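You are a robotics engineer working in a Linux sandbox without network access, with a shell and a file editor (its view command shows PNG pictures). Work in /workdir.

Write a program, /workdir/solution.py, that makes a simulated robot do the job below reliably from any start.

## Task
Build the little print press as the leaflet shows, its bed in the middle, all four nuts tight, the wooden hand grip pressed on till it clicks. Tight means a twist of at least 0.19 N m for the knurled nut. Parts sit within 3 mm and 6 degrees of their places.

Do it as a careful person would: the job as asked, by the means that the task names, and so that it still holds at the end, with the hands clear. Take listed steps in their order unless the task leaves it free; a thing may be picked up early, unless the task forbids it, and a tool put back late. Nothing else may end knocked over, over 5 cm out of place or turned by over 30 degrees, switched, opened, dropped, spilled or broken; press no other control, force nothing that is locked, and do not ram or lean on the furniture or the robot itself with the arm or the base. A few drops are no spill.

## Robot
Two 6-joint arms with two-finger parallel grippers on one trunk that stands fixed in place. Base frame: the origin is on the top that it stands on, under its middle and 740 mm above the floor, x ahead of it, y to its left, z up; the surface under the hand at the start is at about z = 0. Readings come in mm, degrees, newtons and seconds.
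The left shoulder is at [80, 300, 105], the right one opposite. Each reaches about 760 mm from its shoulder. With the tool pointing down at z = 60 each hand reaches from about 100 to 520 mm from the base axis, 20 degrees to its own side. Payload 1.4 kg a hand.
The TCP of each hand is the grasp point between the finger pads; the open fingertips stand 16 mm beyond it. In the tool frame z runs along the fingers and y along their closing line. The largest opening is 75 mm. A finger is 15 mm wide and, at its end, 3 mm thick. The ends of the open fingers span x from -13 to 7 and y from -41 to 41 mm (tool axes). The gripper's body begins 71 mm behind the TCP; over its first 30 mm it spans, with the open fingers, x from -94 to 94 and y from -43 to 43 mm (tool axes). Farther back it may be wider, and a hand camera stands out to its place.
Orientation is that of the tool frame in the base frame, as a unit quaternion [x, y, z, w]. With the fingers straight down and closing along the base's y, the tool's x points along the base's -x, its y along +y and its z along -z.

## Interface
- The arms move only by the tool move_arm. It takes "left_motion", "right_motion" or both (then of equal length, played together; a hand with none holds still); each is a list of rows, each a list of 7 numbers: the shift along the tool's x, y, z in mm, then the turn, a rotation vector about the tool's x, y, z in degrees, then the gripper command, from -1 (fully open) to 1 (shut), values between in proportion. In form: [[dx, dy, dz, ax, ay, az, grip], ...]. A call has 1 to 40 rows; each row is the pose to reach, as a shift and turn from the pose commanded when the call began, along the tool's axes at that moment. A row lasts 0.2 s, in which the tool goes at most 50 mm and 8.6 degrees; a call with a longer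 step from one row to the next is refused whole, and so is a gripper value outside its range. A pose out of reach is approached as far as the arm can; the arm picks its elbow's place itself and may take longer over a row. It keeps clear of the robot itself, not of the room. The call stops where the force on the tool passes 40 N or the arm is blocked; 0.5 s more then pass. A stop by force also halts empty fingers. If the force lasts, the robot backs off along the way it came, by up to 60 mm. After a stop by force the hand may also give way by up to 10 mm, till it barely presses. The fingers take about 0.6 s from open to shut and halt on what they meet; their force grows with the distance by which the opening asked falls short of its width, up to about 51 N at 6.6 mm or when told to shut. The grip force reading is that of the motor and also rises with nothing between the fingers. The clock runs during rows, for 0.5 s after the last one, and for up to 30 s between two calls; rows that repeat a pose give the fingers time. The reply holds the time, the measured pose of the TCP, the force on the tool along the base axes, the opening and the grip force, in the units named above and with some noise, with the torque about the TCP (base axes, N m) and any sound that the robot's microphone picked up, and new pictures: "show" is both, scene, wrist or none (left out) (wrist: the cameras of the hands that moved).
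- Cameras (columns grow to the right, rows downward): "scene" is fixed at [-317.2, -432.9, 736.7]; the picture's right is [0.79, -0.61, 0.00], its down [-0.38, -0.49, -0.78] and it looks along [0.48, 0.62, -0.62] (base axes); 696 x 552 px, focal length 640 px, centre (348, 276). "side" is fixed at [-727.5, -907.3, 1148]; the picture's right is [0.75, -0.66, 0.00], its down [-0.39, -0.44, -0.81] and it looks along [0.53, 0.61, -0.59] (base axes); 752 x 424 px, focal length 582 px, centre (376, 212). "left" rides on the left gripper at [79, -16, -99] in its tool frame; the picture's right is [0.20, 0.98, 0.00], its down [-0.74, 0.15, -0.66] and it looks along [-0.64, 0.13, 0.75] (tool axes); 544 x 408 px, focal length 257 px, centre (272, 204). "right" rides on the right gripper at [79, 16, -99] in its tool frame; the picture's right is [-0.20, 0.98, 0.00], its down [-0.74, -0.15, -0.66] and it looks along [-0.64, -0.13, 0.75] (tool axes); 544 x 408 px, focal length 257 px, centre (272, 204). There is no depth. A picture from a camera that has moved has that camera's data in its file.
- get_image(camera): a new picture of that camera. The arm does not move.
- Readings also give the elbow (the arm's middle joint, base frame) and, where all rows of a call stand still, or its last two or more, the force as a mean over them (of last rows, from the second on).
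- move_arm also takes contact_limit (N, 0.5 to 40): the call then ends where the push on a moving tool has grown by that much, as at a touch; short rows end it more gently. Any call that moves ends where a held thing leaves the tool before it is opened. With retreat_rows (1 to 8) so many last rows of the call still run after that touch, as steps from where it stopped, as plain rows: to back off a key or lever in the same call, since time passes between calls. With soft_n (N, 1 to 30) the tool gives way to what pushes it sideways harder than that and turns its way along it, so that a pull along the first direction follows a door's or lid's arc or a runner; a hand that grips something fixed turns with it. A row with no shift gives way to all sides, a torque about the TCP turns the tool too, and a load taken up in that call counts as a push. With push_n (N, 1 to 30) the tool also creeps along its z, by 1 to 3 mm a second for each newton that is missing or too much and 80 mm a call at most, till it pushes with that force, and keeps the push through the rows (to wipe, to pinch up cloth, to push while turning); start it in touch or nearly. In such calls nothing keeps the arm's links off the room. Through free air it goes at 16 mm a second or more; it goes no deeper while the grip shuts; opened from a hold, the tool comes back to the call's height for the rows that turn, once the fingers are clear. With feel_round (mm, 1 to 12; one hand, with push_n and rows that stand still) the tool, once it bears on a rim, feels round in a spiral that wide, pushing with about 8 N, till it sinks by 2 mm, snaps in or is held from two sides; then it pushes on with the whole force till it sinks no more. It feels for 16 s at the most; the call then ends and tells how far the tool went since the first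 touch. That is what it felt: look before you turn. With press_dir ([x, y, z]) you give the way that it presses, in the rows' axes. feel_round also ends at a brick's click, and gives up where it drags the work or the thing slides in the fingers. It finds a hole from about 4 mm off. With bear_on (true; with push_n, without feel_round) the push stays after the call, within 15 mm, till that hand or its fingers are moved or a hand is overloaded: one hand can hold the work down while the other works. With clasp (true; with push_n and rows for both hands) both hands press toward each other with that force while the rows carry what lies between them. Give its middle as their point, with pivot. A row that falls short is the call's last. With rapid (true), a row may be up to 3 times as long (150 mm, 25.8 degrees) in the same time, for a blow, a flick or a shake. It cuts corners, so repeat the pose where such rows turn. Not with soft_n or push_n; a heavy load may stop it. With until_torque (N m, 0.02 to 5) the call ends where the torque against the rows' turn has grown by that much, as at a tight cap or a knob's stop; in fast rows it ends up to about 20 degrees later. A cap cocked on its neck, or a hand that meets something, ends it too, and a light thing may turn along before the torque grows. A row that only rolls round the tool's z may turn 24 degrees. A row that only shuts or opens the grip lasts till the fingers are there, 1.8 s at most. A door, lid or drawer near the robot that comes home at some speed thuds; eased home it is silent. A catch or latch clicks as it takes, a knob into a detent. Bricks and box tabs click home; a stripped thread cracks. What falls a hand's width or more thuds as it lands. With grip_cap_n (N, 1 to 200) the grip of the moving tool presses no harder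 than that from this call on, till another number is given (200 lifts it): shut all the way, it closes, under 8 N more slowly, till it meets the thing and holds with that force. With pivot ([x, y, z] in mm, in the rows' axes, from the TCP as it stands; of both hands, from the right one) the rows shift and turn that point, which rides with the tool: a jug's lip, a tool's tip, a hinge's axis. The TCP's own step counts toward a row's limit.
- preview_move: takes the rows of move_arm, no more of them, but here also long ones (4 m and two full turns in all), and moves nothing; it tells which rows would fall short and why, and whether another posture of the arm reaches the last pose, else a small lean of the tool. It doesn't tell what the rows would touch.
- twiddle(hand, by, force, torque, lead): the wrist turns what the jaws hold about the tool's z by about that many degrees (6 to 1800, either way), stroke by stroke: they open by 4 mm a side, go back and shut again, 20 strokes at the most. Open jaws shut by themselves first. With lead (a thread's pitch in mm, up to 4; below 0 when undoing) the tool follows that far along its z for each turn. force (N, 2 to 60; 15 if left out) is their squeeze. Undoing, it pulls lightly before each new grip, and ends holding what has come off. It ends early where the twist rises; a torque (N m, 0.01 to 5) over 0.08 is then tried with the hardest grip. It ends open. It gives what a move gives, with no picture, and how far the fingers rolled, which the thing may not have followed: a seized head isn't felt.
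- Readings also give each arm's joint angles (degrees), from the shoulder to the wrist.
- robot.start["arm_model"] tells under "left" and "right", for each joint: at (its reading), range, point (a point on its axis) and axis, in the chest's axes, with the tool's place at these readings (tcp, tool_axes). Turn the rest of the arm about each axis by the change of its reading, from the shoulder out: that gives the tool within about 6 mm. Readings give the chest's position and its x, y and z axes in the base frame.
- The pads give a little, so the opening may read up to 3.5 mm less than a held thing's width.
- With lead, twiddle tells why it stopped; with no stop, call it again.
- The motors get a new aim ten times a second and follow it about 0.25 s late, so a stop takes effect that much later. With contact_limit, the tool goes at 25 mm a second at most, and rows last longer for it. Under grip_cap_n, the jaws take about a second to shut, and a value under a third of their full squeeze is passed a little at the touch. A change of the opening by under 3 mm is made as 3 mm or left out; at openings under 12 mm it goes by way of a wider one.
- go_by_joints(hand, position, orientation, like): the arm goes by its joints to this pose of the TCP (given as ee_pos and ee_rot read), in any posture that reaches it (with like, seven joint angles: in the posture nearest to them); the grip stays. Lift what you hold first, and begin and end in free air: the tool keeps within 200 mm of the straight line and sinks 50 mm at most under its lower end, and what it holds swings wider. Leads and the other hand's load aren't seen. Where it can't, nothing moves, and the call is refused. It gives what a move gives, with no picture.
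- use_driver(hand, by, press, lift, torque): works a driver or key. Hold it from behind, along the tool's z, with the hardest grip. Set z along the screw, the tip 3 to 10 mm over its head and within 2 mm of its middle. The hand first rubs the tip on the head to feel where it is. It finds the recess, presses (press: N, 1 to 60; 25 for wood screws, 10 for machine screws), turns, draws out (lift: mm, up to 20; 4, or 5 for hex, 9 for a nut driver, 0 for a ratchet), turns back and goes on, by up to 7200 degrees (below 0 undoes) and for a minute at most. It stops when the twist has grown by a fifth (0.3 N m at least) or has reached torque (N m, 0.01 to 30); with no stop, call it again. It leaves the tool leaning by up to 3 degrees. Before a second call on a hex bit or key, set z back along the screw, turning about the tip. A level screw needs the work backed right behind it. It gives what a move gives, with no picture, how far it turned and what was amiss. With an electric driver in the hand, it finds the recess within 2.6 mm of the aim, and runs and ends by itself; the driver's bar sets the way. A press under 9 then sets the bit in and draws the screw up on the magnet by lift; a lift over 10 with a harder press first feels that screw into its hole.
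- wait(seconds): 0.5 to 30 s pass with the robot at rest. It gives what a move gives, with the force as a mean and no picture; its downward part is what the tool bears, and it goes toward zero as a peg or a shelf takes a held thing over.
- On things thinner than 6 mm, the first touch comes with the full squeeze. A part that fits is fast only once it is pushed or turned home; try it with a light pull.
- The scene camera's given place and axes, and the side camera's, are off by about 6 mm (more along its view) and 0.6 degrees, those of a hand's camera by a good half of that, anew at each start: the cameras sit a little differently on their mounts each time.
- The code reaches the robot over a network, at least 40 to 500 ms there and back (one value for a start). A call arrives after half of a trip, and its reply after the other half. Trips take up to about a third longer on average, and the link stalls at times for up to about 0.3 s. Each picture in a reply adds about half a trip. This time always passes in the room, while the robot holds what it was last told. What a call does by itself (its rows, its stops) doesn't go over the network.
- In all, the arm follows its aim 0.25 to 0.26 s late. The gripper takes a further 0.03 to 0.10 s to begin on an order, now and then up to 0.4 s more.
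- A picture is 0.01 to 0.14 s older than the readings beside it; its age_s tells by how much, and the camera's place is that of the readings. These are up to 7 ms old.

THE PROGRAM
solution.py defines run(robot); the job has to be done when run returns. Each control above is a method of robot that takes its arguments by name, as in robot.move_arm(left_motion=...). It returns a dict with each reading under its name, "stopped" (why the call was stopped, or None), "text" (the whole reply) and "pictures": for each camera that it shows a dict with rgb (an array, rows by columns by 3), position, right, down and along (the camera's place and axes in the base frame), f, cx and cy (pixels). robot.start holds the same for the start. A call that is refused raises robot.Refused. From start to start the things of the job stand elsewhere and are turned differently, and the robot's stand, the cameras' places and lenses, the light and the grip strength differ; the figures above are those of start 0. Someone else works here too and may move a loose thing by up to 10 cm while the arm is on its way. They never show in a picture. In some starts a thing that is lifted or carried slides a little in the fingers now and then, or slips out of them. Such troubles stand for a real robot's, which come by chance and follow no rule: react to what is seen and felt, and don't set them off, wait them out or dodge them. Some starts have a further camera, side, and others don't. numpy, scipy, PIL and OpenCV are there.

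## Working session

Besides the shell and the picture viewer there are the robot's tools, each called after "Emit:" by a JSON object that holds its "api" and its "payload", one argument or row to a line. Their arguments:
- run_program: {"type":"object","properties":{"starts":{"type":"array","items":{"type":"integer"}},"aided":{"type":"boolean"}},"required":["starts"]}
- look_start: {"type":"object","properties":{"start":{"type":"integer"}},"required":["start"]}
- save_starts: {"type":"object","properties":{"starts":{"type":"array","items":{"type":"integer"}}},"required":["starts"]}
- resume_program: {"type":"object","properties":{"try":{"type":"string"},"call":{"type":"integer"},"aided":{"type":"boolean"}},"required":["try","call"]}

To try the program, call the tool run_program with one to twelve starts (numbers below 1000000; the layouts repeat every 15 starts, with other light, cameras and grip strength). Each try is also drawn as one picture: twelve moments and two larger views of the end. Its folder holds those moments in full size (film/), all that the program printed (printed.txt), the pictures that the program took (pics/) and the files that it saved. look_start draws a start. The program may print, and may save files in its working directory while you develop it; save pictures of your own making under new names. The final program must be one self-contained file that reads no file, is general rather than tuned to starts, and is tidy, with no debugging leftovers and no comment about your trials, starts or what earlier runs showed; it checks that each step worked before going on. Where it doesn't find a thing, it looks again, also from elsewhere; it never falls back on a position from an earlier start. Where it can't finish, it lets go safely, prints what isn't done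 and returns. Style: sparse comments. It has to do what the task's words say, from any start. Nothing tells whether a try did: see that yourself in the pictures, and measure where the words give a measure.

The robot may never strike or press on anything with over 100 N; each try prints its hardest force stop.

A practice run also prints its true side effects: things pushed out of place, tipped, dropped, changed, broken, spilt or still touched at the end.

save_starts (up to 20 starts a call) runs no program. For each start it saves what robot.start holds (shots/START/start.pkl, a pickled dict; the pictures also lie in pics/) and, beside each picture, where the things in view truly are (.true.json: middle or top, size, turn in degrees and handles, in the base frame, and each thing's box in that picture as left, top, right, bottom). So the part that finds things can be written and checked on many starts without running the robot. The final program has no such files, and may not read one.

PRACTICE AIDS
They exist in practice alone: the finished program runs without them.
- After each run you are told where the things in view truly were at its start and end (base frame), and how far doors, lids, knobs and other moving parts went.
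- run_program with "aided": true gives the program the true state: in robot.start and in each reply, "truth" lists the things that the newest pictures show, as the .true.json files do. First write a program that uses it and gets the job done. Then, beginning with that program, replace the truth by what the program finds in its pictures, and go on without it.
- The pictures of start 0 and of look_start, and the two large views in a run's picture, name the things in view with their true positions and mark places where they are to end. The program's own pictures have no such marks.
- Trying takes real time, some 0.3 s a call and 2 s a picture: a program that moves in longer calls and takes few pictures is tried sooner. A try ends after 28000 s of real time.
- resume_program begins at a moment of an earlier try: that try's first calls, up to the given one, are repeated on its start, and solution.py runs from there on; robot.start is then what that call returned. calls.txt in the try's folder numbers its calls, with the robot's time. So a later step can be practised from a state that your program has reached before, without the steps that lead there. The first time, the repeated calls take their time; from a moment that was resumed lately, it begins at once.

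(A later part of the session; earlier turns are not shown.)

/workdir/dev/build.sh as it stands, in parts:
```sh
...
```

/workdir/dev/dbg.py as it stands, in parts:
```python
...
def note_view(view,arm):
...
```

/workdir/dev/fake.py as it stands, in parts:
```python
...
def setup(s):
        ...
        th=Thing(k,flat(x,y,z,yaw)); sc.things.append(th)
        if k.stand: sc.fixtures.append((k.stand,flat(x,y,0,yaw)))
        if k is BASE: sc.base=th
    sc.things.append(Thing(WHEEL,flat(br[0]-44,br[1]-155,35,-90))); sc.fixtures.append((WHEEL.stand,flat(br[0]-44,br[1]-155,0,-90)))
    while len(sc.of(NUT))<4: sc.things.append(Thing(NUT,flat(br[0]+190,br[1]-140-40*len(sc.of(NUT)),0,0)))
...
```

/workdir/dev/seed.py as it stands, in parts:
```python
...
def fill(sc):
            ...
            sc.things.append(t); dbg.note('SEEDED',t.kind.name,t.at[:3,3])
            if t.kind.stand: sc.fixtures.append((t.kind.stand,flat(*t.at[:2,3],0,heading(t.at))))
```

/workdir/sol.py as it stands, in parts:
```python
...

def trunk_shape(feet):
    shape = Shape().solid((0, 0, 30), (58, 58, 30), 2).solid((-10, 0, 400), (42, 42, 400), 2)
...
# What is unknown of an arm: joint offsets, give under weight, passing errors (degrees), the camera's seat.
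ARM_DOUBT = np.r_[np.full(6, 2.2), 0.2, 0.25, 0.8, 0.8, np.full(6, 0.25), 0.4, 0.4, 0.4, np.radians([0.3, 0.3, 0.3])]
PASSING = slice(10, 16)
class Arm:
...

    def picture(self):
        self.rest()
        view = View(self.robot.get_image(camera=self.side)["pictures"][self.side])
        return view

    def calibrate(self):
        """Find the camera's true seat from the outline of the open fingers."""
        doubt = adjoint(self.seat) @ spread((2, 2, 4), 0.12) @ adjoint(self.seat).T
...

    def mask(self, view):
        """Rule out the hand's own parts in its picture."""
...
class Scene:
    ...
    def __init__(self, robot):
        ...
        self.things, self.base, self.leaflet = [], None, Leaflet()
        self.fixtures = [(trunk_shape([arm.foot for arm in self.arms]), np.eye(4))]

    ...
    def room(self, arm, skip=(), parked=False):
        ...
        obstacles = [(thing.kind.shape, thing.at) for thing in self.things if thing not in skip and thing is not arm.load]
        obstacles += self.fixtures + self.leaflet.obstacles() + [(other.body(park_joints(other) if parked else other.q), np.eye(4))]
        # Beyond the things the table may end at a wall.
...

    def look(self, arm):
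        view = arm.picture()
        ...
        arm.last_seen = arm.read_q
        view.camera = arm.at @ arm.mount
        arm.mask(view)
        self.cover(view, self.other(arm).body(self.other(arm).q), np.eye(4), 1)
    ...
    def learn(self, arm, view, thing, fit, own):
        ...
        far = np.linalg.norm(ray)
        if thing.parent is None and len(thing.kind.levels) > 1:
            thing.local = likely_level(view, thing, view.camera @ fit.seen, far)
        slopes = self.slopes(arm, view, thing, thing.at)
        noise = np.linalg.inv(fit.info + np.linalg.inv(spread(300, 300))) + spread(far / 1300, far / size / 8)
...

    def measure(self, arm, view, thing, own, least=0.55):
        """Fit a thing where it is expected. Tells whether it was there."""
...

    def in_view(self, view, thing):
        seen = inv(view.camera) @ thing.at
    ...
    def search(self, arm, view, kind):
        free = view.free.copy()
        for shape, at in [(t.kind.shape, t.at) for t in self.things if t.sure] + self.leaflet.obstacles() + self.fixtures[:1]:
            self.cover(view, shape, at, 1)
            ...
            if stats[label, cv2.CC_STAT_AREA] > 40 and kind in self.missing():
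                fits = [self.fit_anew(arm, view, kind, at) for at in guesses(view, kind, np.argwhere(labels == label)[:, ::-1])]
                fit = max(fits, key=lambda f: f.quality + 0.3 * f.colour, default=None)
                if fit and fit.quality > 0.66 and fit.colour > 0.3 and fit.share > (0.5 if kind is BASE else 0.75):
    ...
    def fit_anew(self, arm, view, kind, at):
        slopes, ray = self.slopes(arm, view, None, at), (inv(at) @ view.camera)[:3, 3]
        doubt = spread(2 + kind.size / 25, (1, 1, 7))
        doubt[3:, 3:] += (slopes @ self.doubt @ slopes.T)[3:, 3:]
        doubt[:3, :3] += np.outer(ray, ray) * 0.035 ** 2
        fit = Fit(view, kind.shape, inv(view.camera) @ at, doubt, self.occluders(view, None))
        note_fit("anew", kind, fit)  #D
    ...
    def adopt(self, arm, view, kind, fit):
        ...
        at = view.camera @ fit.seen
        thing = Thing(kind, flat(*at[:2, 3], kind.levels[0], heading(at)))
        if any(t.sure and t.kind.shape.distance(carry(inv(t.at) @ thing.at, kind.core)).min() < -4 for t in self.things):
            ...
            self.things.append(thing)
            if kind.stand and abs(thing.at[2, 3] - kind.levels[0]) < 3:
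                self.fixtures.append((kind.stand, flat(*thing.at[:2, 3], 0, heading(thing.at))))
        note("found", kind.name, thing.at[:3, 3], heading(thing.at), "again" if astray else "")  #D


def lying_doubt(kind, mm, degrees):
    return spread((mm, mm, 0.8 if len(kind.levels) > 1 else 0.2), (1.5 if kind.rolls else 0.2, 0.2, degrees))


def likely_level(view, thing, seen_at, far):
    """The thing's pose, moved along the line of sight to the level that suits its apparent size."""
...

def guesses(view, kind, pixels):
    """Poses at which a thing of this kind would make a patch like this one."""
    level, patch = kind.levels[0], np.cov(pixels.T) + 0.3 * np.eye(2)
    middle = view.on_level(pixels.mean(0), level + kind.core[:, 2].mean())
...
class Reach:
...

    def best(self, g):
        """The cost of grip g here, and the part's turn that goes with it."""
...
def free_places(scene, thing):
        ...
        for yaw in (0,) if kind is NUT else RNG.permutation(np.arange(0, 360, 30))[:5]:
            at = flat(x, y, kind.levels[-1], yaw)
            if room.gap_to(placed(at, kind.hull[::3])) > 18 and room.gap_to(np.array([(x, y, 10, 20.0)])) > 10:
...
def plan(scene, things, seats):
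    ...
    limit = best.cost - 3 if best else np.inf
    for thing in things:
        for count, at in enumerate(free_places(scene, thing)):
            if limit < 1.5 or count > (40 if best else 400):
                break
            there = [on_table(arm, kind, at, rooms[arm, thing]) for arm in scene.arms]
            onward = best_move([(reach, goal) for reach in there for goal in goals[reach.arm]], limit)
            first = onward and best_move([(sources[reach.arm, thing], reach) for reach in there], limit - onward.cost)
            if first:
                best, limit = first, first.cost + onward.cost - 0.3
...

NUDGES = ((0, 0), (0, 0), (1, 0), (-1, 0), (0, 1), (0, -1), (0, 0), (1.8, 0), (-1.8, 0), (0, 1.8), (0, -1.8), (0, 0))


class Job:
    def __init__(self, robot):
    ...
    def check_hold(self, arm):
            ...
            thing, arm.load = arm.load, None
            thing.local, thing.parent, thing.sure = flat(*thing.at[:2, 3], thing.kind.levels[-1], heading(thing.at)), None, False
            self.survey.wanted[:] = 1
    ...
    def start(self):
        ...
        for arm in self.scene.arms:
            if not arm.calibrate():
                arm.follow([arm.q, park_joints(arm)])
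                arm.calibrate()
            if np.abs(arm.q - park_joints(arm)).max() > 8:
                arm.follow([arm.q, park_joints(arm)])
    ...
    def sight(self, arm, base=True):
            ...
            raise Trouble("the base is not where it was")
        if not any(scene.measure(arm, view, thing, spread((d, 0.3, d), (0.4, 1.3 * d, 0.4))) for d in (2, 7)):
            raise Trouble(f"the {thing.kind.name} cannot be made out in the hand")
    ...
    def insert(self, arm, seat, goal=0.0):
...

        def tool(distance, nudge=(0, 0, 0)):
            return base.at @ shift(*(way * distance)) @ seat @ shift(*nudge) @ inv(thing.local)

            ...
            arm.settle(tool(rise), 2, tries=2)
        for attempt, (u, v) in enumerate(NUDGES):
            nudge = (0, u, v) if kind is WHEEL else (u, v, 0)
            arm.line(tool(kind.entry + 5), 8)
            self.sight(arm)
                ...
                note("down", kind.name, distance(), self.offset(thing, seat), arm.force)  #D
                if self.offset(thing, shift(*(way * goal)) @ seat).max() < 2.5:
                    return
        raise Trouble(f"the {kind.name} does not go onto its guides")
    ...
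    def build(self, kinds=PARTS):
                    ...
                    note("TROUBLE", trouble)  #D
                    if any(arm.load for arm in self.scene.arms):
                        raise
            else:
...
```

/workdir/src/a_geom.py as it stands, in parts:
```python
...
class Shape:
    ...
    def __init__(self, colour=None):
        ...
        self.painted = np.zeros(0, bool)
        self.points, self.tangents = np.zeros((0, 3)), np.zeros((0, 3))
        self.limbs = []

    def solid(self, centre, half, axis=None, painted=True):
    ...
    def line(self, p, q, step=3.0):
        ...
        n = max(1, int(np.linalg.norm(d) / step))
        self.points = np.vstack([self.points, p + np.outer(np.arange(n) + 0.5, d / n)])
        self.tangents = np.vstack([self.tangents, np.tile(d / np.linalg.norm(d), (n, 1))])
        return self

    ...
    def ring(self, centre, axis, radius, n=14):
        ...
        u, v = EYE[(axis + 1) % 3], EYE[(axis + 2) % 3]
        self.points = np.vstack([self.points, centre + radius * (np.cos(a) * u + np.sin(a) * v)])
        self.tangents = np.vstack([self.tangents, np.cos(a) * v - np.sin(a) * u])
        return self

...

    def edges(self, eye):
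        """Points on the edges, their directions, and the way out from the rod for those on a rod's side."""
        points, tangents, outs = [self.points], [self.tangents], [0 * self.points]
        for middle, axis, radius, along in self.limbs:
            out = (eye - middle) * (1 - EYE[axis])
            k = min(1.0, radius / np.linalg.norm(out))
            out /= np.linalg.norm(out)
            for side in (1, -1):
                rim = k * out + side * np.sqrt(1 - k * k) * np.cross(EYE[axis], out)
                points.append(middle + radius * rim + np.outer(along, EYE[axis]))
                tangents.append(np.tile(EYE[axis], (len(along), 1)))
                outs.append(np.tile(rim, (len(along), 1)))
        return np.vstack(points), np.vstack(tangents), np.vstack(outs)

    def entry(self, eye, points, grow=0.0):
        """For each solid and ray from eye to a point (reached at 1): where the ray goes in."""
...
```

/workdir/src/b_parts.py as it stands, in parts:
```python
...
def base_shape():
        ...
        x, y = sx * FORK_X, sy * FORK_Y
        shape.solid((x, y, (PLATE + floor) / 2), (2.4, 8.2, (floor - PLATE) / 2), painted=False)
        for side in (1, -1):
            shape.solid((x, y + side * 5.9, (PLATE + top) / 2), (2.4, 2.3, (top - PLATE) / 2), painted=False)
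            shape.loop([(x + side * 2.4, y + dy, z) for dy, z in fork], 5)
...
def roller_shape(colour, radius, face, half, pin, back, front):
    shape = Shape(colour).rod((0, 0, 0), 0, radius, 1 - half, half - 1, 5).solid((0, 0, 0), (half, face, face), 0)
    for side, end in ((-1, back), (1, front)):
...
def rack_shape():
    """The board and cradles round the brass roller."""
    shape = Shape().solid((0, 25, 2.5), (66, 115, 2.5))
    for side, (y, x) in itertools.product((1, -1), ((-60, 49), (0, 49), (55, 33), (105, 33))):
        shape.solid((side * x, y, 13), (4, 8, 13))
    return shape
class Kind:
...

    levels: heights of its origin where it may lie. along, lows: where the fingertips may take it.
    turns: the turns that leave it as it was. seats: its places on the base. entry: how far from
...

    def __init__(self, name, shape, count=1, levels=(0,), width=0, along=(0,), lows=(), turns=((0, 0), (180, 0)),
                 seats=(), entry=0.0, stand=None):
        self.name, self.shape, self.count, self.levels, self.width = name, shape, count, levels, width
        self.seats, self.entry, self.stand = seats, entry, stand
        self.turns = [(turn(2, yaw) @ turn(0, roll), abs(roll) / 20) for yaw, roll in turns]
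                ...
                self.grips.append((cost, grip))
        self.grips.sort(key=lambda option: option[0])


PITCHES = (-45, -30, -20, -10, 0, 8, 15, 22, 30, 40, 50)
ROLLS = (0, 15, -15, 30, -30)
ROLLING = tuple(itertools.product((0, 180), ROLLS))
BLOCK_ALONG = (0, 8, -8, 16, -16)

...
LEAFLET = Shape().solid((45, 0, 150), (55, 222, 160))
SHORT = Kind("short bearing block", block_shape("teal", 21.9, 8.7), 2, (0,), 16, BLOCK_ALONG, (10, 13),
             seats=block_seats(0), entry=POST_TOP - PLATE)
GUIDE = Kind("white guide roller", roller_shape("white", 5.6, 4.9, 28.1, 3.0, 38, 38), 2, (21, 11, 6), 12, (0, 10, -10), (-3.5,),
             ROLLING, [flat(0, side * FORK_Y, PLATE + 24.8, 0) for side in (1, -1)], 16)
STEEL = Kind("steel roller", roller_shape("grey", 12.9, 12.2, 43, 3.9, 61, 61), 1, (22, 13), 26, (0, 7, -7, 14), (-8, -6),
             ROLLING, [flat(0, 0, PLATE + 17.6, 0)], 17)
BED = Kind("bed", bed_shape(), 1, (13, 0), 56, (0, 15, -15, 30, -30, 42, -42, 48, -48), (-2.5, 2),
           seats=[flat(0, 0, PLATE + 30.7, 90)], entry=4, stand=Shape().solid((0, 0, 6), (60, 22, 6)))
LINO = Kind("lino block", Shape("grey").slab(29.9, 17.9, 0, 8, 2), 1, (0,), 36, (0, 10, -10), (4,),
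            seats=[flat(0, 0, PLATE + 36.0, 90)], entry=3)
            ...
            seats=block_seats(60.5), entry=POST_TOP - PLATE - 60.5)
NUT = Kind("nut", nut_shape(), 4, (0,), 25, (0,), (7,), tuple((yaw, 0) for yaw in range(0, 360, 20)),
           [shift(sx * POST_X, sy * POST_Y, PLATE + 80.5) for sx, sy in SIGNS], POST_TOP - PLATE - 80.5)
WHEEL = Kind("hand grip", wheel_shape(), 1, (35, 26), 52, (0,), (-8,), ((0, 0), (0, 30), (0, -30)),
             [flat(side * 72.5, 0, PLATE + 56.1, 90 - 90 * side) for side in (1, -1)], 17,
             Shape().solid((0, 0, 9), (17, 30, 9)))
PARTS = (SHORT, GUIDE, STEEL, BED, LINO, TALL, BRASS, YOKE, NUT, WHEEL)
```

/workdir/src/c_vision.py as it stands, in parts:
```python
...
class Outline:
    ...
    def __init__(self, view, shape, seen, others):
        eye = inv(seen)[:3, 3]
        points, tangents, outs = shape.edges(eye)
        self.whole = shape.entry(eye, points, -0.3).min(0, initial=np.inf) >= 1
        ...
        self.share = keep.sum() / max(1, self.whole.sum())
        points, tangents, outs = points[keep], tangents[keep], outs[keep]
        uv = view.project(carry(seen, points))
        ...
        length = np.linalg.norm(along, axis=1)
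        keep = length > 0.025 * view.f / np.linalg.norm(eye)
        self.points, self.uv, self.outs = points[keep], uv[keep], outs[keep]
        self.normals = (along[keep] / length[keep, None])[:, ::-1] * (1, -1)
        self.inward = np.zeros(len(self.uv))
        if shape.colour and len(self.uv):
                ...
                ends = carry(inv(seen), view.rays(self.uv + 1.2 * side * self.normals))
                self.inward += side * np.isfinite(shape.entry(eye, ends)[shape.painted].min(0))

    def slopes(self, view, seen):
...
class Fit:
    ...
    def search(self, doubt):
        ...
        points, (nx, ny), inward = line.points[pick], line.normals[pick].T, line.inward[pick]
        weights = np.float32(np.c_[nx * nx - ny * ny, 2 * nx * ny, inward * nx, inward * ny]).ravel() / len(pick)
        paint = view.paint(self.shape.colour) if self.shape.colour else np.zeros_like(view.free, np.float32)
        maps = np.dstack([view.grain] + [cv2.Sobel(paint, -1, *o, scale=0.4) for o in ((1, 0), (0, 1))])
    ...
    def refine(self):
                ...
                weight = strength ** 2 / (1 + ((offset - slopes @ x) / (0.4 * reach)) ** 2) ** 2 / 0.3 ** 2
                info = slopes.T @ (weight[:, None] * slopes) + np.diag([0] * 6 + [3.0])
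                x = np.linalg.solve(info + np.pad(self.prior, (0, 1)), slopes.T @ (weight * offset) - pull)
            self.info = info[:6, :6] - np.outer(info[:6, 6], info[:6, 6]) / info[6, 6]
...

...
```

View /workdir/v/a.png

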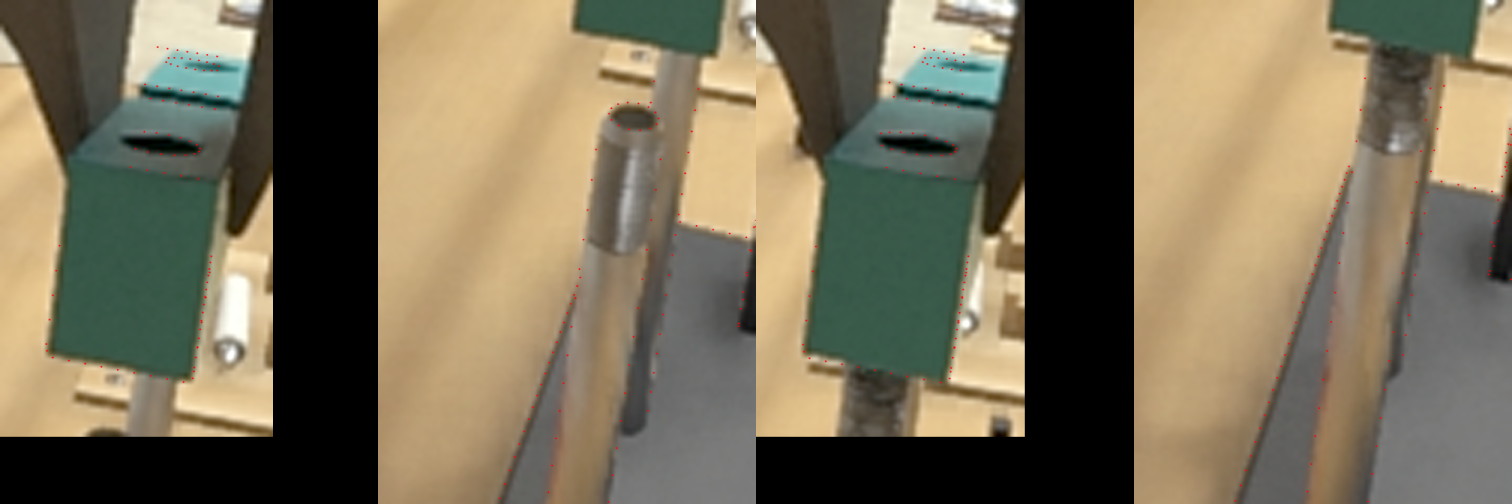

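```bash
cd /workdir; python - <<'E'
import sys; sys.path.insert(0,'dev')
from ed import *
sub('a','''        self.points, self.tangents = np.zeros((0, 3)), np.zeros((0, 3))
        self.limbs = []
''','''        self.lines, self.limbs = [], []
''')
sub('a','''        self.points = np.vstack([self.points, p + np.outer(np.arange(n) + 0.5, d / n)])
        self.tangents = np.vstack([self.tangents, np.tile(d / np.linalg.norm(d), (n, 1))])
''','''        self.lines.append((p + np.outer(np.arange(n) + 0.5, d / n), np.tile(d / np.linalg.norm(d), (n, 1)), np.zeros((n, 3))))
''')
sub('a','''        self.points = np.vstack([self.points, centre + radius * (np.cos(a) * u + np.sin(a) * v)])
        self.tangents = np.vstack([self.tangents, np.cos(a) * v - np.sin(a) * u])
''','''        self.lines.append((centre + radius * (np.cos(a) * u + np.sin(a) * v), np.cos(a) * v - np.sin(a) * u, np.zeros((n, 3))))
''')
cut('a','    def edges(self, eye):','    def entry(','''    def edges(self, eye):
        """Points on the edges, their directions, the way out for those on a rod's side, and each edge's number."""
        lines = list(self.lines)
        for middle, axis, radius, along in self.limbs:
            out = (eye - middle) * (1 - EYE[axis])
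            k = min(1.0, radius / np.linalg.norm(out))
            out /= np.linalg.norm(out)
            for side in (1, -1):
                rim = np.tile(k * out + side * np.sqrt(1 - k * k) * np.cross(EYE[axis], out), (len(along), 1))
                lines.append((middle + radius * rim + np.outer(along, EYE[axis]), np.tile(EYE[axis], (len(along), 1)), rim))
        numbers = np.repeat(np.arange(len(lines)), [len(line[0]) for line in lines])
        return *map(np.vstack, zip(*lines)), numbers

''')
sub('c','points, tangents, outs = shape.edges(eye)','points, tangents, outs, numbers = shape.edges(eye)')
sub('c','points, tangents, outs = points[keep], tangents[keep], outs[keep]','points, tangents, outs, numbers = points[keep], tangents[keep], outs[keep], numbers[keep]')
sub('c','self.points, self.uv, self.outs = points[keep], uv[keep], outs[keep]','''self.points, self.uv, self.outs = points[keep], uv[keep], outs[keep]
        self.members = numbers[keep, None] == np.unique(numbers[keep])
        self.weights = self.members @ (self.members.sum(0) + 3.0) ** -0.5''')
sub('c','''                self.inward += side * np.isfinite(shape.entry(eye, ends)[shape.painted].min(0))
''','''                hits = shape.entry(eye, ends)
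                self.inward += side * (np.isfinite(hits.min(0)) & shape.painted[hits.argmin(0)])
''')
sub('c','''        weights = np.float32(np.c_[nx * nx - ny * ny, 2 * nx * ny, inward * nx, inward * ny]).ravel() / len(pick)
''','''        weights = np.c_[nx * nx - ny * ny, 2 * nx * ny, inward * nx, inward * ny] * line.weights[pick, None]
        weights = np.float32(weights / line.weights[pick].sum()).ravel()
''')
sub('c','''                info = slopes.T @ (weight[:, None] * slopes) + np.diag([0] * 6 + [3.0])
                x = np.linalg.solve(info + np.pad(self.prior, (0, 1)), slopes.T @ (weight * offset) - pull)
''','''                # The samples of one edge share part of their error.
                shared = weight[:, None] * line.members
                weighted = weight[:, None] * slopes - shared @ (shared.T @ slopes / (shared.sum(0)[:, None] + 0.25 ** -2))
                info = weighted.T @ slopes + np.diag([0] * 6 + [3.0])
                x = np.linalg.solve(info + np.pad(self.prior, (0, 1)), weighted.T @ offset - pull)
''')
sub('c','self.quality = np.mean(np.minimum(1, 2 * strength) * (np.abs(offset - slopes @ x) < 0.8))','self.quality = np.average(np.minimum(1, 2 * strength) * (np.abs(offset - slopes @ x) < 0.8), weights=line.weights)')
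sub('b','.solid((0, 0, 0), (half, face, face), 0)','.solid((0, 0, 0), (half, face, face), 0, False)')
sub('b','(2.4, 8.2, (floor - PLATE) / 2), painted=False)','(2.4, 8.2, (floor - PLATE) / 2))')
sub('b','(2.4, 2.3, (top - PLATE) / 2), painted=False)','(2.4, 2.3, (top - PLATE) / 2))')
E
sh dev/build.sh; cd dev; python - <<'E'
from lg import *
R=Run('013_start3'); ims=[]
for n in (24,25,30,35):
    v=R.view(n); s0=R.seen(n,SHORT)[0]; b0=R.seen(n,BASE)[0]
    for k in range(2):
        f=Fit(v,SHORT.shape,s0,spread((2,.5,2),(.6,2.6,1.2)))
        b=Fit(v,BASE.shape,b0,spread(2,1),[(SHORT.shape,f.seen)]); rel=inv(b.seen@flat(52,0,14,-90))@f.seen
        x=log6(inv(s0)@f.seen); y=log6(rel); print(n,'%.3f'%f.quality,x[:3],np.degrees(x[3:]),'| rel',y[:3],np.degrees(y[3:]),'sd',np.sqrt(np.diag(np.linalg.inv(f.info)))*[1,1,1,57,57,57],'hand',(inv(v.tool)@v.camera@f.seen)[1].round(3)*[57,0,57,1])
    if n in(24,): ims.append(draw(f,7))
R=Run('013_start4')
for n in (33,34):
    v=R.view(n)
    for s0 in R.seen(n,GUIDE):
        at=v.camera@s0; best=[]
        for z in (21,11,6):
            a=shift(*((at[:3,3]-v.camera[:3,3])*(z-at[2,3])/(at[2,3]-v.camera[2,3])))@at
            f=Fit(v,GUIDE.shape,inv(v.camera)@a,spread((4,4,1.5),(1.5,.6,4))); best.append(f); print(n,z,'%.2f %.2f'%(f.quality,f.colour),(v.camera@f.seen)[:3,3])
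        ims.append(draw(max(best,key=lambda f:f.quality+.3*f.colour),4))
sheet(ims,5,'/workdir/v/a.png',.8)
E
```

```text
24 0.931 [-0.1   0.22 -0.03] [-0.09  0.05  0.43] | rel [ -1.81   0.42 110.21] [-0.09  1.6   2.85] sd [0.53 0.14 0.12 0.29 0.1  0.18] hand [ 2.51  0.   -0.4   2.03]
24 0.931 [-0.1   0.22 -0.03] [-0.08  0.05  0.43] | rel [ -1.81   0.41 110.21] [-0.08  1.6   2.84] sd [0.53 0.14 0.12 0.29 0.1  0.18] hand [ 2.51  0.   -0.4   2.02]
25 0.936 [-0.12  0.11  0.01] [-0.09  0.01  0.25] | rel [  0.67   0.13 101.25] [0.09 0.74 1.4 ] sd [0.53 0.14 0.12 0.3  0.1  0.19] hand [ 2.11  0.   -0.4   0.62]
25 0.933 [-0.13  0.11  0.01] [-0.09  0.01  0.24] | rel [  0.66   0.13 101.25] [0.09 0.75 1.4 ] sd [0.53 0.14 0.12 0.3  0.1  0.19] hand [ 2.05  0.   -0.4   0.62]
30 0.896 [-0.07  0.02  0.01] [-0.06 -0.01  0.11] | rel [ 0.02  0.93 99.53] [0.08 0.21 0.03] sd [0.54 0.15 0.12 0.28 0.1  0.2 ] hand [ 1.82  0.   -0.4   0.34]
30 0.896 [-0.06  0.02  0.  ] [-0.06 -0.01  0.11] | rel [ 0.02  0.92 99.54] [0.08 0.21 0.03] sd [0.54 0.15 0.12 0.28 0.1  0.2 ] hand [ 1.82  0.   -0.4   0.34]
35 0.901 [-0.14  0.04  0.04] [-0.05 -0.04  0.1 ] | rel [-1.83 -0.53 96.98] [0.   0.55 0.42] sd [0.56 0.15 0.13 0.29 0.1  0.21] hand [ 1.88  0.   -0.4   0.34]
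35 0.905 [-0.19  0.07  0.04] [-0.03 -0.03  0.16] | rel [-1.88 -0.5  96.98] [0.02 0.56 0.47] sd [0.56 0.15 0.13 0.29 0.1  0.19] hand [ 1.88  0.   -0.4   0.37]
33 21 0.74 0.90 [374.44 -73.14  16.69]
33 11 0.81 0.89 [374.46 -68.85  11.07]
33 6 0.80 0.89 [374.47 -66.81   8.54]
33 21 0.55 0.88 [337.56 -92.61  20.1 ]
33 11 0.71 0.88 [334.67 -86.88   9.41]
33 6 0.69 0.88 [334.24 -85.75   7.71]
34 21 0.71 0.78 [333.97 -86.85  17.18]
34 11 0.72 0.83 [335.04 -82.2   12.12]
34 6 0.64 0.78 [336.92 -75.97   6.72]
34 21 0.64 0.87 [372.35 -67.26  16.98]
34 11 0.69 0.89 [375.43 -61.09  11.32]
34 6 0.70 0.86 [377.26 -57.38   7.93]
```

View /workdir/v/a.png

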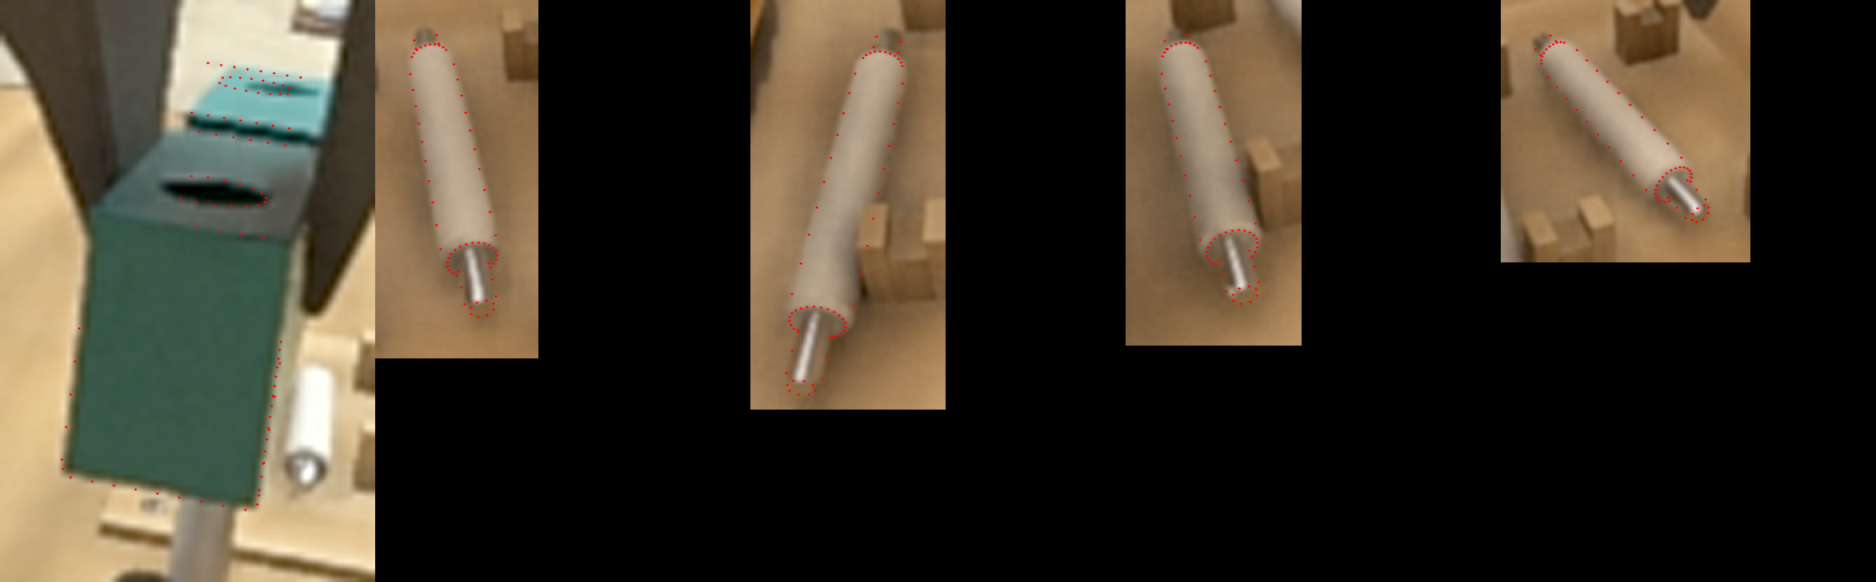

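```bash
cd /workdir; python - <<'E'
import sys; sys.path.insert(0,'dev')
from ed import *
sub('c','keep = length > 0.025 * view.f','keep = length > 0.008 * view.f')
E
sh dev/build.sh; cd dev; python - <<'E'
from lg import *
R=Run('013_start3'); ims=[]
for n in (24,25,30,35):
    v=R.view(n); s0=R.seen(n,SHORT)[0]; b0=R.seen(n,BASE)[0]
    for k in range(2):
        f=Fit(v,SHORT.shape,s0,spread((2,.5,2),(.6,2.6,1.2)))
        b=Fit(v,BASE.shape,b0,spread(2,1),[(SHORT.shape,f.seen)]); rel=inv(b.seen@flat(52,0,14,-90))@f.seen
        x=log6(inv(s0)@f.seen); y=log6(rel); print(n,'%.3f'%f.quality,x[:3],np.degrees(x[3:]),'| rel',y[:3],np.degrees(y[3:]),'hand',(inv(v.tool)@v.camera@f.seen)[1].round(3)*[57,0,57,1])
    if n in(24,): ims.append(draw(f,7))
R=Run('013_start4')
for n in (8,33,34):
  if n>10:
    v=R.view(n); at=v.camera@R.seen(n,BRASS)[0]; at=flat(*at[:2,3],0,heading(at))
    ims2=[]
    for z in (5,26):
        g=np.mgrid[-140:160:.5,-90:90:.5].transpose(1,2,0); P=carry(inv(v.camera)@at,np.dstack([g[...,1],g[...,0],np.full(g.shape[:2],z)]))
        im=np.ascontiguousarray(lookup(v.rgb,v.project(P))[...,::-1].astype('u1'))
        for y in range(-140,160,20): cv2.putText(im,str(y),(0,(y+140)*2+4),0,.35,(0,255,0)); cv2.line(im,(25,(y+140)*2),(32,(y+140)*2),(0,255,0))
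        for x in range(-80,90,20): cv2.putText(im,str(x),((x+90)*2-8,590),0,.35,(0,255,0)); cv2.line(im,((x+90)*2,570),((x+90)*2,578),(0,255,0))
        if n==34 or z==5: ims.append(im)
sheet(ims,4,'/workdir/v/a.png',1)
E
```

```text
24 0.888 [-0.1   0.15 -0.03] [-0.03  0.05  0.32] | rel [ -1.82   0.35 110.21] [-0.03  1.6   2.74] hand [ 2.39  0.   -0.46  1.96]
24 0.888 [-0.07  0.13 -0.01] [-0.    0.01  0.28] | rel [ -1.79   0.33 110.22] [-0.01  1.57  2.7 ] hand [ 2.39  0.   -0.46  1.93]
25 0.966 [ 0.29 -1.86 -0.11] [-0.71 -0.02 -2.72] | rel [  1.11  -1.83 101.13] [-0.55  0.71 -1.56] hand [-0.85  0.    0.17 -1.33]
25 0.874 [-0.13  0.09  0.01] [-0.07  0.01  0.21] | rel [  0.66   0.12 101.25] [0.11 0.75 1.37] hand [ 2.05  0.   -0.46  0.6 ]
30 0.966 [ 0.33 -1.68 -0.1 ] [-0.59 -0.02 -2.5 ] | rel [ 0.4  -0.78 99.43] [-0.46  0.2  -2.58] hand [-0.8   0.    0.11 -1.35]
30 0.966 [ 0.33 -1.69 -0.1 ] [-0.6  -0.02 -2.51] | rel [ 0.41 -0.78 99.43] [-0.46  0.2  -2.58] hand [-0.8   0.    0.11 -1.35]
35 0.951 [ 0.6  -1.6  -0.16] [-0.42 -0.06 -2.54] | rel [-1.08 -2.16 96.77] [-0.38  0.54 -2.22] hand [-0.8   0.   -0.06 -1.27]
35 0.951 [ 0.62 -1.6  -0.16] [-0.41 -0.06 -2.53] | rel [-1.05 -2.17 96.77] [-0.37  0.53 -2.22] hand [-0.74  0.   -0.06 -1.27]
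```

View /workdir/v/a.png

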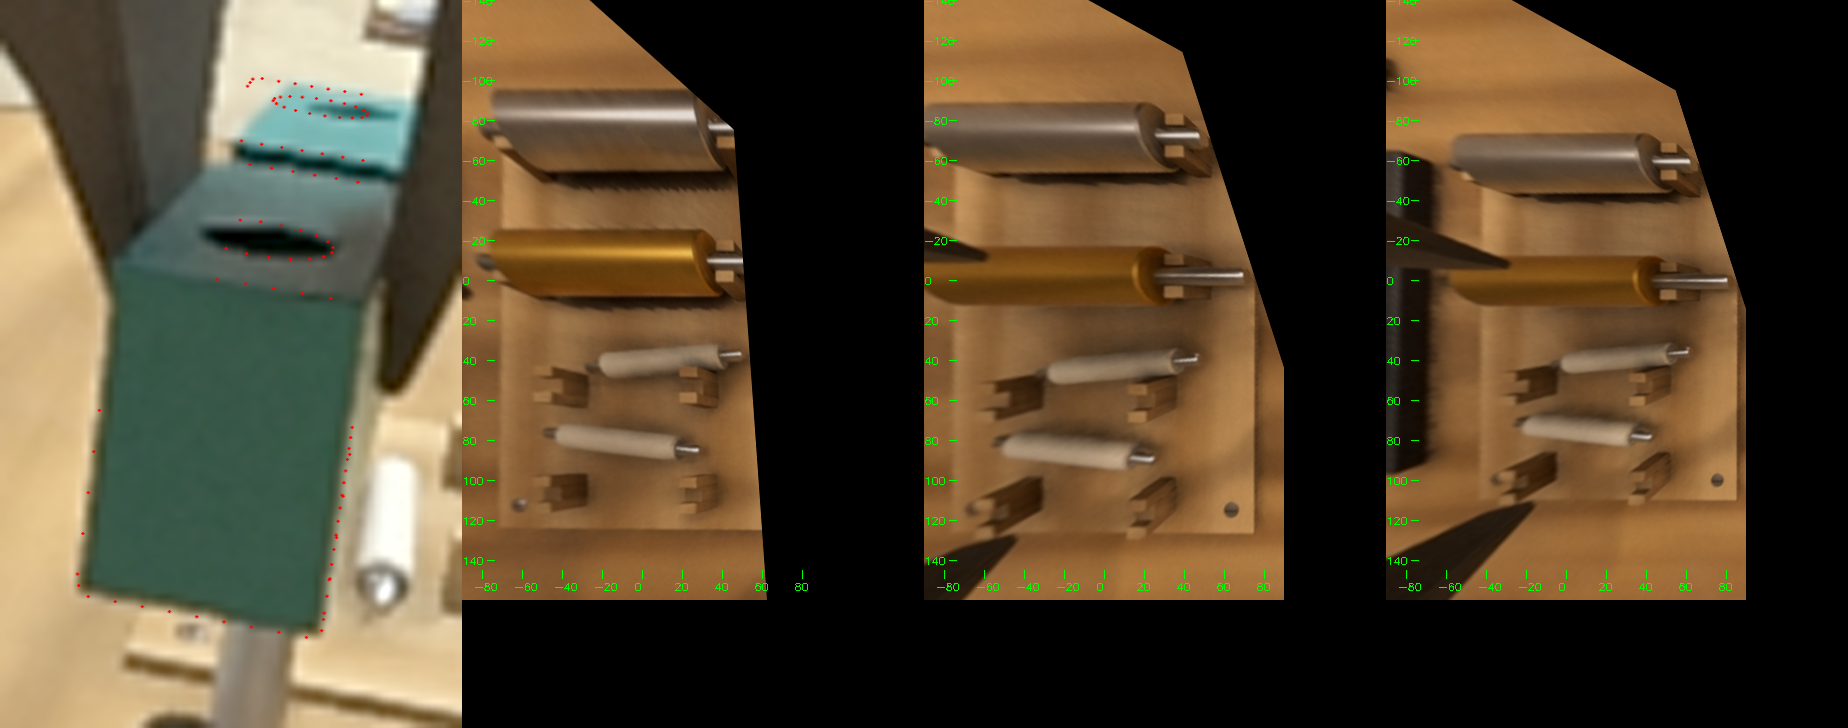

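```bash
cd /workdir; python - <<'E'
import sys; sys.path.insert(0,'dev')
from ed import *
sub('b','Shape().solid((0, 25, 2.5), (66, 115, 2.5))','Shape().solid((0, 20, 2.5), (73, 106, 2.5))')
sub('b','((-60, 49), (0, 49), (55, 33), (105, 33))','((-60, 50), (0, 50), (55, 32), (105, 32))')
sub('e','0.4, 0.4, 0.4, np.radians([0.3, 0.3, 0.3])]','2, 2, 4, np.radians([0.22, 0.22, 0.22])]')
cut('e','    def picture(self):','    def mask(','''    def picture(self):
        self.rest()
        view = View(self.robot.get_image(camera=self.side)["pictures"][self.side])
        view.camera = self.at @ self.mount
        return view

''')
sub('f','''        view.camera = arm.at @ arm.mount
        arm.mask(view)''','''        view.camera = arm.at @ arm.mount
        arm.mask(view)''')
sub('f','''    def look(self, arm):''','''    def calibrate(self, arm):
        """Find the camera's true seat from the outline of the open fingers."""
        fingers, view = Thing(FINGERS, np.eye(4)), arm.picture()
        fingers.parent = arm
        note_view(view, arm)  #D
        return self.measure(arm, view, fingers, spread(0.12, 0.1), 0.62)

    def look(self, arm):''')
sub('d','''    shape = Shape()
    for side in (1, -1):
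        inner''','''    shape = Shape().solid((0, 0, -80), (30, 40, 1))
    for side in (1, -1):
        inner''')
sub('d','def trunk_shape(feet):','FINGERS = Kind("fingers", finger_outline())\n\n\ndef trunk_shape(feet):')
sub('h','''            if not arm.calibrate():
                arm.follow([arm.q, park_joints(arm)])
                arm.calibrate()
''','''            if not self.scene.calibrate(arm):
                arm.follow([arm.q, park_joints(arm)])
                self.scene.calibrate(arm)
''')
sub('f','''        if thing.parent is None and len(thing.kind.levels) > 1:
            thing.local = likely_level(view, thing, view.camera @ fit.seen, far)
''','')
cut('f','    def measure(self','    def in_view','''    def floor(self, at):
        """The height of what a thing would lie on there."""
        below = [(kind.stand, place) for kind, place in self.stands.items()] + [(BASE.shape, t.at) for t in self.of(BASE) if t.sure]
        tops = [shape.centres[0, 2] + shape.halves[0, 2] for shape, place in below
                if np.all(np.abs((inv(place) @ at)[:2, 3] - shape.centres[0, :2]) < shape.halves[0, :2])]
        return max(tops, default=0.0)

    def rests(self, view, kind, at):
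        """Poses on the line of sight through this one at which the thing would be borne."""
        floor, eye = 0.0 if kind is BASE else self.floor(at), view.camera[:3, 3]
        levels = [floor + kind.height_over_floor(at)]
        if kind.perch and at[2, 2] > 0.9 and (floor > 0 or kind.home not in self.stands):
            levels.append(kind.perch)
        return [shift(*((at[:3, 3] - eye) * (level - at[2, 3]) / (at[2, 3] - eye[2]))) @ at for level in levels]

    def measure(self, arm, view, thing, own, least=0.55):
        """Fit a thing where it is expected. Tells whether it was there."""
        loose = thing.parent is None and thing is not self.base
        if thing is self.base:
            self.doubt[-6:, -6:] += own
            own = np.zeros((6, 6))
        slopes = self.slopes(arm, view, thing, thing.at)
        doubt = slopes @ self.doubt @ slopes.T + own + spread(0.4, 0.4)
        fits = [Fit(view, thing.kind.shape, inv(view.camera) @ at, doubt, self.occluders(view, thing))
                for at in (self.rests(view, thing.kind, thing.at) if loose else [thing.at])]
        fit = max(fits, key=Fit.merit)
        note_fit("measure", thing.kind, fit)  #D
        if fit.quality < least or (loose and fit.colour < 0.15):
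            return False
        if loose:
            thing.local = view.camera @ fit.guess
        return self.learn(arm, view, thing, fit, own)

''')
sub('c','''    def weigh_colour(self):''','''    def merit(self):
        away = log6(inv(self.guess) @ self.seen)
        return self.quality + 0.3 * self.colour - 0.006 * away @ self.prior @ away

    def weigh_colour(self):''')
sub('f','''for at in guesses(view, kind, np.argwhere(labels == label)[:, ::-1])]
                fit = max(fits, key=lambda f: f.quality + 0.3 * f.colour, default=None)''','''for guess in guesses(view, kind, np.argwhere(labels == label)[:, ::-1])
                        for at in self.rests(view, kind, guess)]
                fit = max(fits, key=Fit.merit, default=None)''')
sub('f','''        doubt = spread(2 + kind.size / 25, (1, 1, 7))
        doubt[3:, 3:] += (slopes @ self.doubt @ slopes.T)[3:, 3:]
        doubt[:3, :3] += np.outer(ray, ray) * 0.035 ** 2
''','''        doubt, errors = spread(2 + kind.size / 25, (1, 1, 7)), slopes @ self.doubt @ slopes.T
        doubt[3:, 3:] += errors[3:, 3:]
        doubt[:3, :3] += np.outer(ray, ray) * (errors[2, 2] / ray[2] ** 2 + 0.01 ** 2)
''')
sub('f','thing = Thing(kind, flat(*at[:2, 3], kind.levels[0], heading(at)))','thing = Thing(kind, flat(*at[:2, 3], (view.camera @ fit.guess)[2, 3], heading(at)))')
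sub('f','''            if kind.stand and abs(thing.at[2, 3] - kind.levels[0]) < 3:
                self.fixtures.append((kind.stand, flat(*thing.at[:2, 3], 0, heading(thing.at))))
''','''        if kind.stand and kind not in self.stands and abs(thing.at[2, 3] - kind.perch) < 3:
            self.stands[kind] = flat(*thing.at[:2, 3], 0, heading(thing.at))
''')
sub('f','self.fixtures = [(trunk_shape([arm.foot for arm in self.arms]), np.eye(4))]','self.trunk, self.stands = (trunk_shape([arm.foot for arm in self.arms]), np.eye(4)), {}')
sub('f','obstacles += self.fixtures + self.leaflet','obstacles += [(kind.stand, at) for kind, at in self.stands.items()] + [self.trunk]\n        obstacles += self.leaflet')
sub('f','self.fixtures[:1]','[self.trunk]')
cut('f','def lying_doubt','def guesses','''def lying_doubt(kind, mm, degrees):
    return spread((mm, mm, 0.8 if kind.perch else 0.2), (0.2, 0.2, degrees))


''')
sub('f','level, patch = kind.levels[0],','level, patch = kind.perch or kind.height_over_floor(np.eye(4)),')
sub('h','thing.kind.levels[-1]','thing.kind.height_over_floor(np.eye(4))')
sub('g','kind.levels[-1]','kind.height_over_floor(np.eye(4))')
sub('b','levels: heights of its origin where it may lie.','perch: the height of its origin on its stand.')
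sub('b','count=1, levels=(0,),','count=1, perch=0,')
sub('b','self.levels, self.width = name, shape, count, levels, width','self.perch, self.width = name, shape, count, perch, width')
sub('b','self.seats, self.entry, self.stand = seats, entry, stand','self.seats, self.entry, self.stand, self.home = seats, entry, stand, self')
sub('b','''        self.grips.sort(key=lambda option: option[0])
''','''        self.grips.sort(key=lambda option: option[0])

    def height_over_floor(self, at):
        if self.rolls and abs(at[2, 0]) < 0.5:
            return self.width / 2
        return -(self.shape.corners() @ at[2, :3].round()).min() if self.seats else 0.0
''')
s=open('src/b_parts.py').read()
s=s.replace(', 2, (0,), 16',', 2, 0, 16').replace('2, (21, 11, 6), 12','2, 21, 12').replace('1, (22, 13), 26','1, 22, 26').replace('1, (13, 0), 56','1, 13, 56').replace('1, (0,), 36','1, 0, 36').replace('4, (0,), 25','4, 0, 25').replace('1, (35, 26), 52','1, 35, 52')
s=s.replace('Shape().solid((0, 0, 6), (60, 22, 6))','Shape().solid((0, 0, 6.5), (60, 22, 6.5))').replace('PARTS = (SHORT','GUIDE.home = STEEL.home = BRASS\nPARTS = (SHORT')
open('src/b_parts.py','w').write(s)
# planner bounds
sub('g','''    for thing in things:
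        for count, at in enumerate(free_places(scene, thing)):
            if limit < 1.5 or count > (40 if best else 400):
                break
            there = [on_table(arm, kind, at, rooms[arm, thing]) for arm in scene.arms]
            onward = best_move([(reach, goal) for reach in there for goal in goals[reach.arm]], limit)
            first = onward and best_move([(sources[reach.arm, thing], reach) for reach in there], limit - onward.cost)
''','''    givers = {key for key, source in sources.items() if source.possible()}
    takers = {arm: [goal for goal in goals[arm] if goal.possible()] for arm in scene.arms}
    for thing in things:
        arms = [arm for arm in scene.arms if (arm, thing) in givers]
        for count, at in enumerate(free_places(scene, thing) if arms and any(takers.values()) else ()):
            if limit < 1.5 or count > (30 if best else 120):
                break
            there = [on_table(arm, kind, at, rooms[arm, thing]) for arm in scene.arms if arm in arms or takers[arm]]
            onward = best_move([(reach, goal) for reach in there for goal in takers[reach.arm]], limit)
            first = onward and best_move([(sources[r.arm, thing], r) for r in there if r.arm in arms], limit - onward.cost)
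''')
sub('g','''    def best(self, g):''','''    def possible(self):
        return any(np.isfinite(self.best(g)[0]) for g in np.flatnonzero(np.isfinite(self.bounds)))

    def best(self, g):''')
sub('h','''        if not any(scene.measure(arm, view, thing, spread((d, 0.3, d), (0.4, 1.3 * d, 0.4))) for d in (2, 7)):''','''        if not any(scene.measure(arm, view, thing, held_doubt(thing, mm)) for mm in (2, 7)):''')
sub('f','def guesses(','''def held_doubt(thing, mm):
    """A held thing can slide and turn between the pads, but hardly out of their plane."""
    pads = adjoint(inv(thing.local) @ shift(z=8))
    return pads @ spread((mm, 0.25, mm), (0.5, 1.3 * mm, 0.5)) @ pads.T


def guesses(''')
cut('h','NUDGES = (','class Job','')
sub('h','''        for attempt, (u, v) in enumerate(NUDGES):
            nudge = (0, u, v) if kind is WHEEL else (u, v, 0)
''','''        for attempt in range(24):
            u, v, yaw = RNG.uniform(-1, 1, 3) * min(2.2, 0.35 * attempt)
            nudge = shift(0, u, v) if kind is WHEEL else flat(u, 0.8 * v, 0, yaw)
''')
sub('h','def tool(distance, nudge=(0, 0, 0)):','def tool(distance, nudge=np.eye(4)):')
sub('h','@ seat @ shift(*nudge) @','@ seat @ nudge @')
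sub('h','''                if self.offset(thing, shift(*(way * goal)) @ seat).max() < 2.5:
''','''                # A block on both its posts slides the last bit by itself.
                if np.all(self.offset(thing, shift(*(way * goal)) @ seat) < (2.5, 2.5, 8 if kind.entry > 30 else 2.5)):
''')
sub('h','''                    if any(arm.load for arm in self.scene.arms):
''','''                    if any(arm.load for arm in self.scene.arms) or "no way" in str(trouble):
''')
sub('dev/seed.py',"if t.kind.stand: sc.fixtures.append((t.kind.stand,flat(*t.at[:2,3],0,heading(t.at))))","if t.kind.stand: sc.stands[t.kind]=flat(*t.at[:2,3],0,heading(t.at))")
sub('dev/fake.py',"sc.fixtures.append((k.stand,flat(x,y,0,yaw)))","sc.stands[k]=flat(x,y,0,yaw)")
sub('dev/fake.py',"sc.fixtures.append((WHEEL.stand,flat(br[0]-44,br[1]-155,0,-90)))","sc.stands[WHEEL]=flat(br[0]-44,br[1]-155,0,-90)")
E
sh dev/build.sh; cd dev; OMP_NUM_THREADS=1 python fake.py 1 3
```

```text
1 18s shorR 2.0/15 | shorR 2.0/15 | whitR 1.5/15 | whitR 2.0/8 | steeR 2.0/15 | bedR 4.2/40 | linoL>T 1.6/8 | linoR 2.8/15 | tallL 1.9/15 | tall :NONE | brasR 0.4/8 | yokeR 0.7/15 | yokeL>T 0.0/8 | yokeR 0.7/15 | nutR 0.0/8 | nutR 0.0/8 | nutR 0.0/8 | nutR 1.2/8 | handR 2.8/-10
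3 10s shorL 2.0/15 | shorL 2.6/40 | whitR 0.1/15 | whitR 2.8/15 | steeR 0.7/22 | bedL 4.9/-20 | linoR 3.1/22 | tallL 0.1/15 | tallL 0.9/30 | brasR 1.1/22 | yokeL 1.8/8 | yokeL>T 0.3/0 | yokeL 1.0/22 | nutL 0.1/15 | nutR 0.1/15 | nutR 0.2/15 | nutR 0.4/22 | handR 2.1/-10
```

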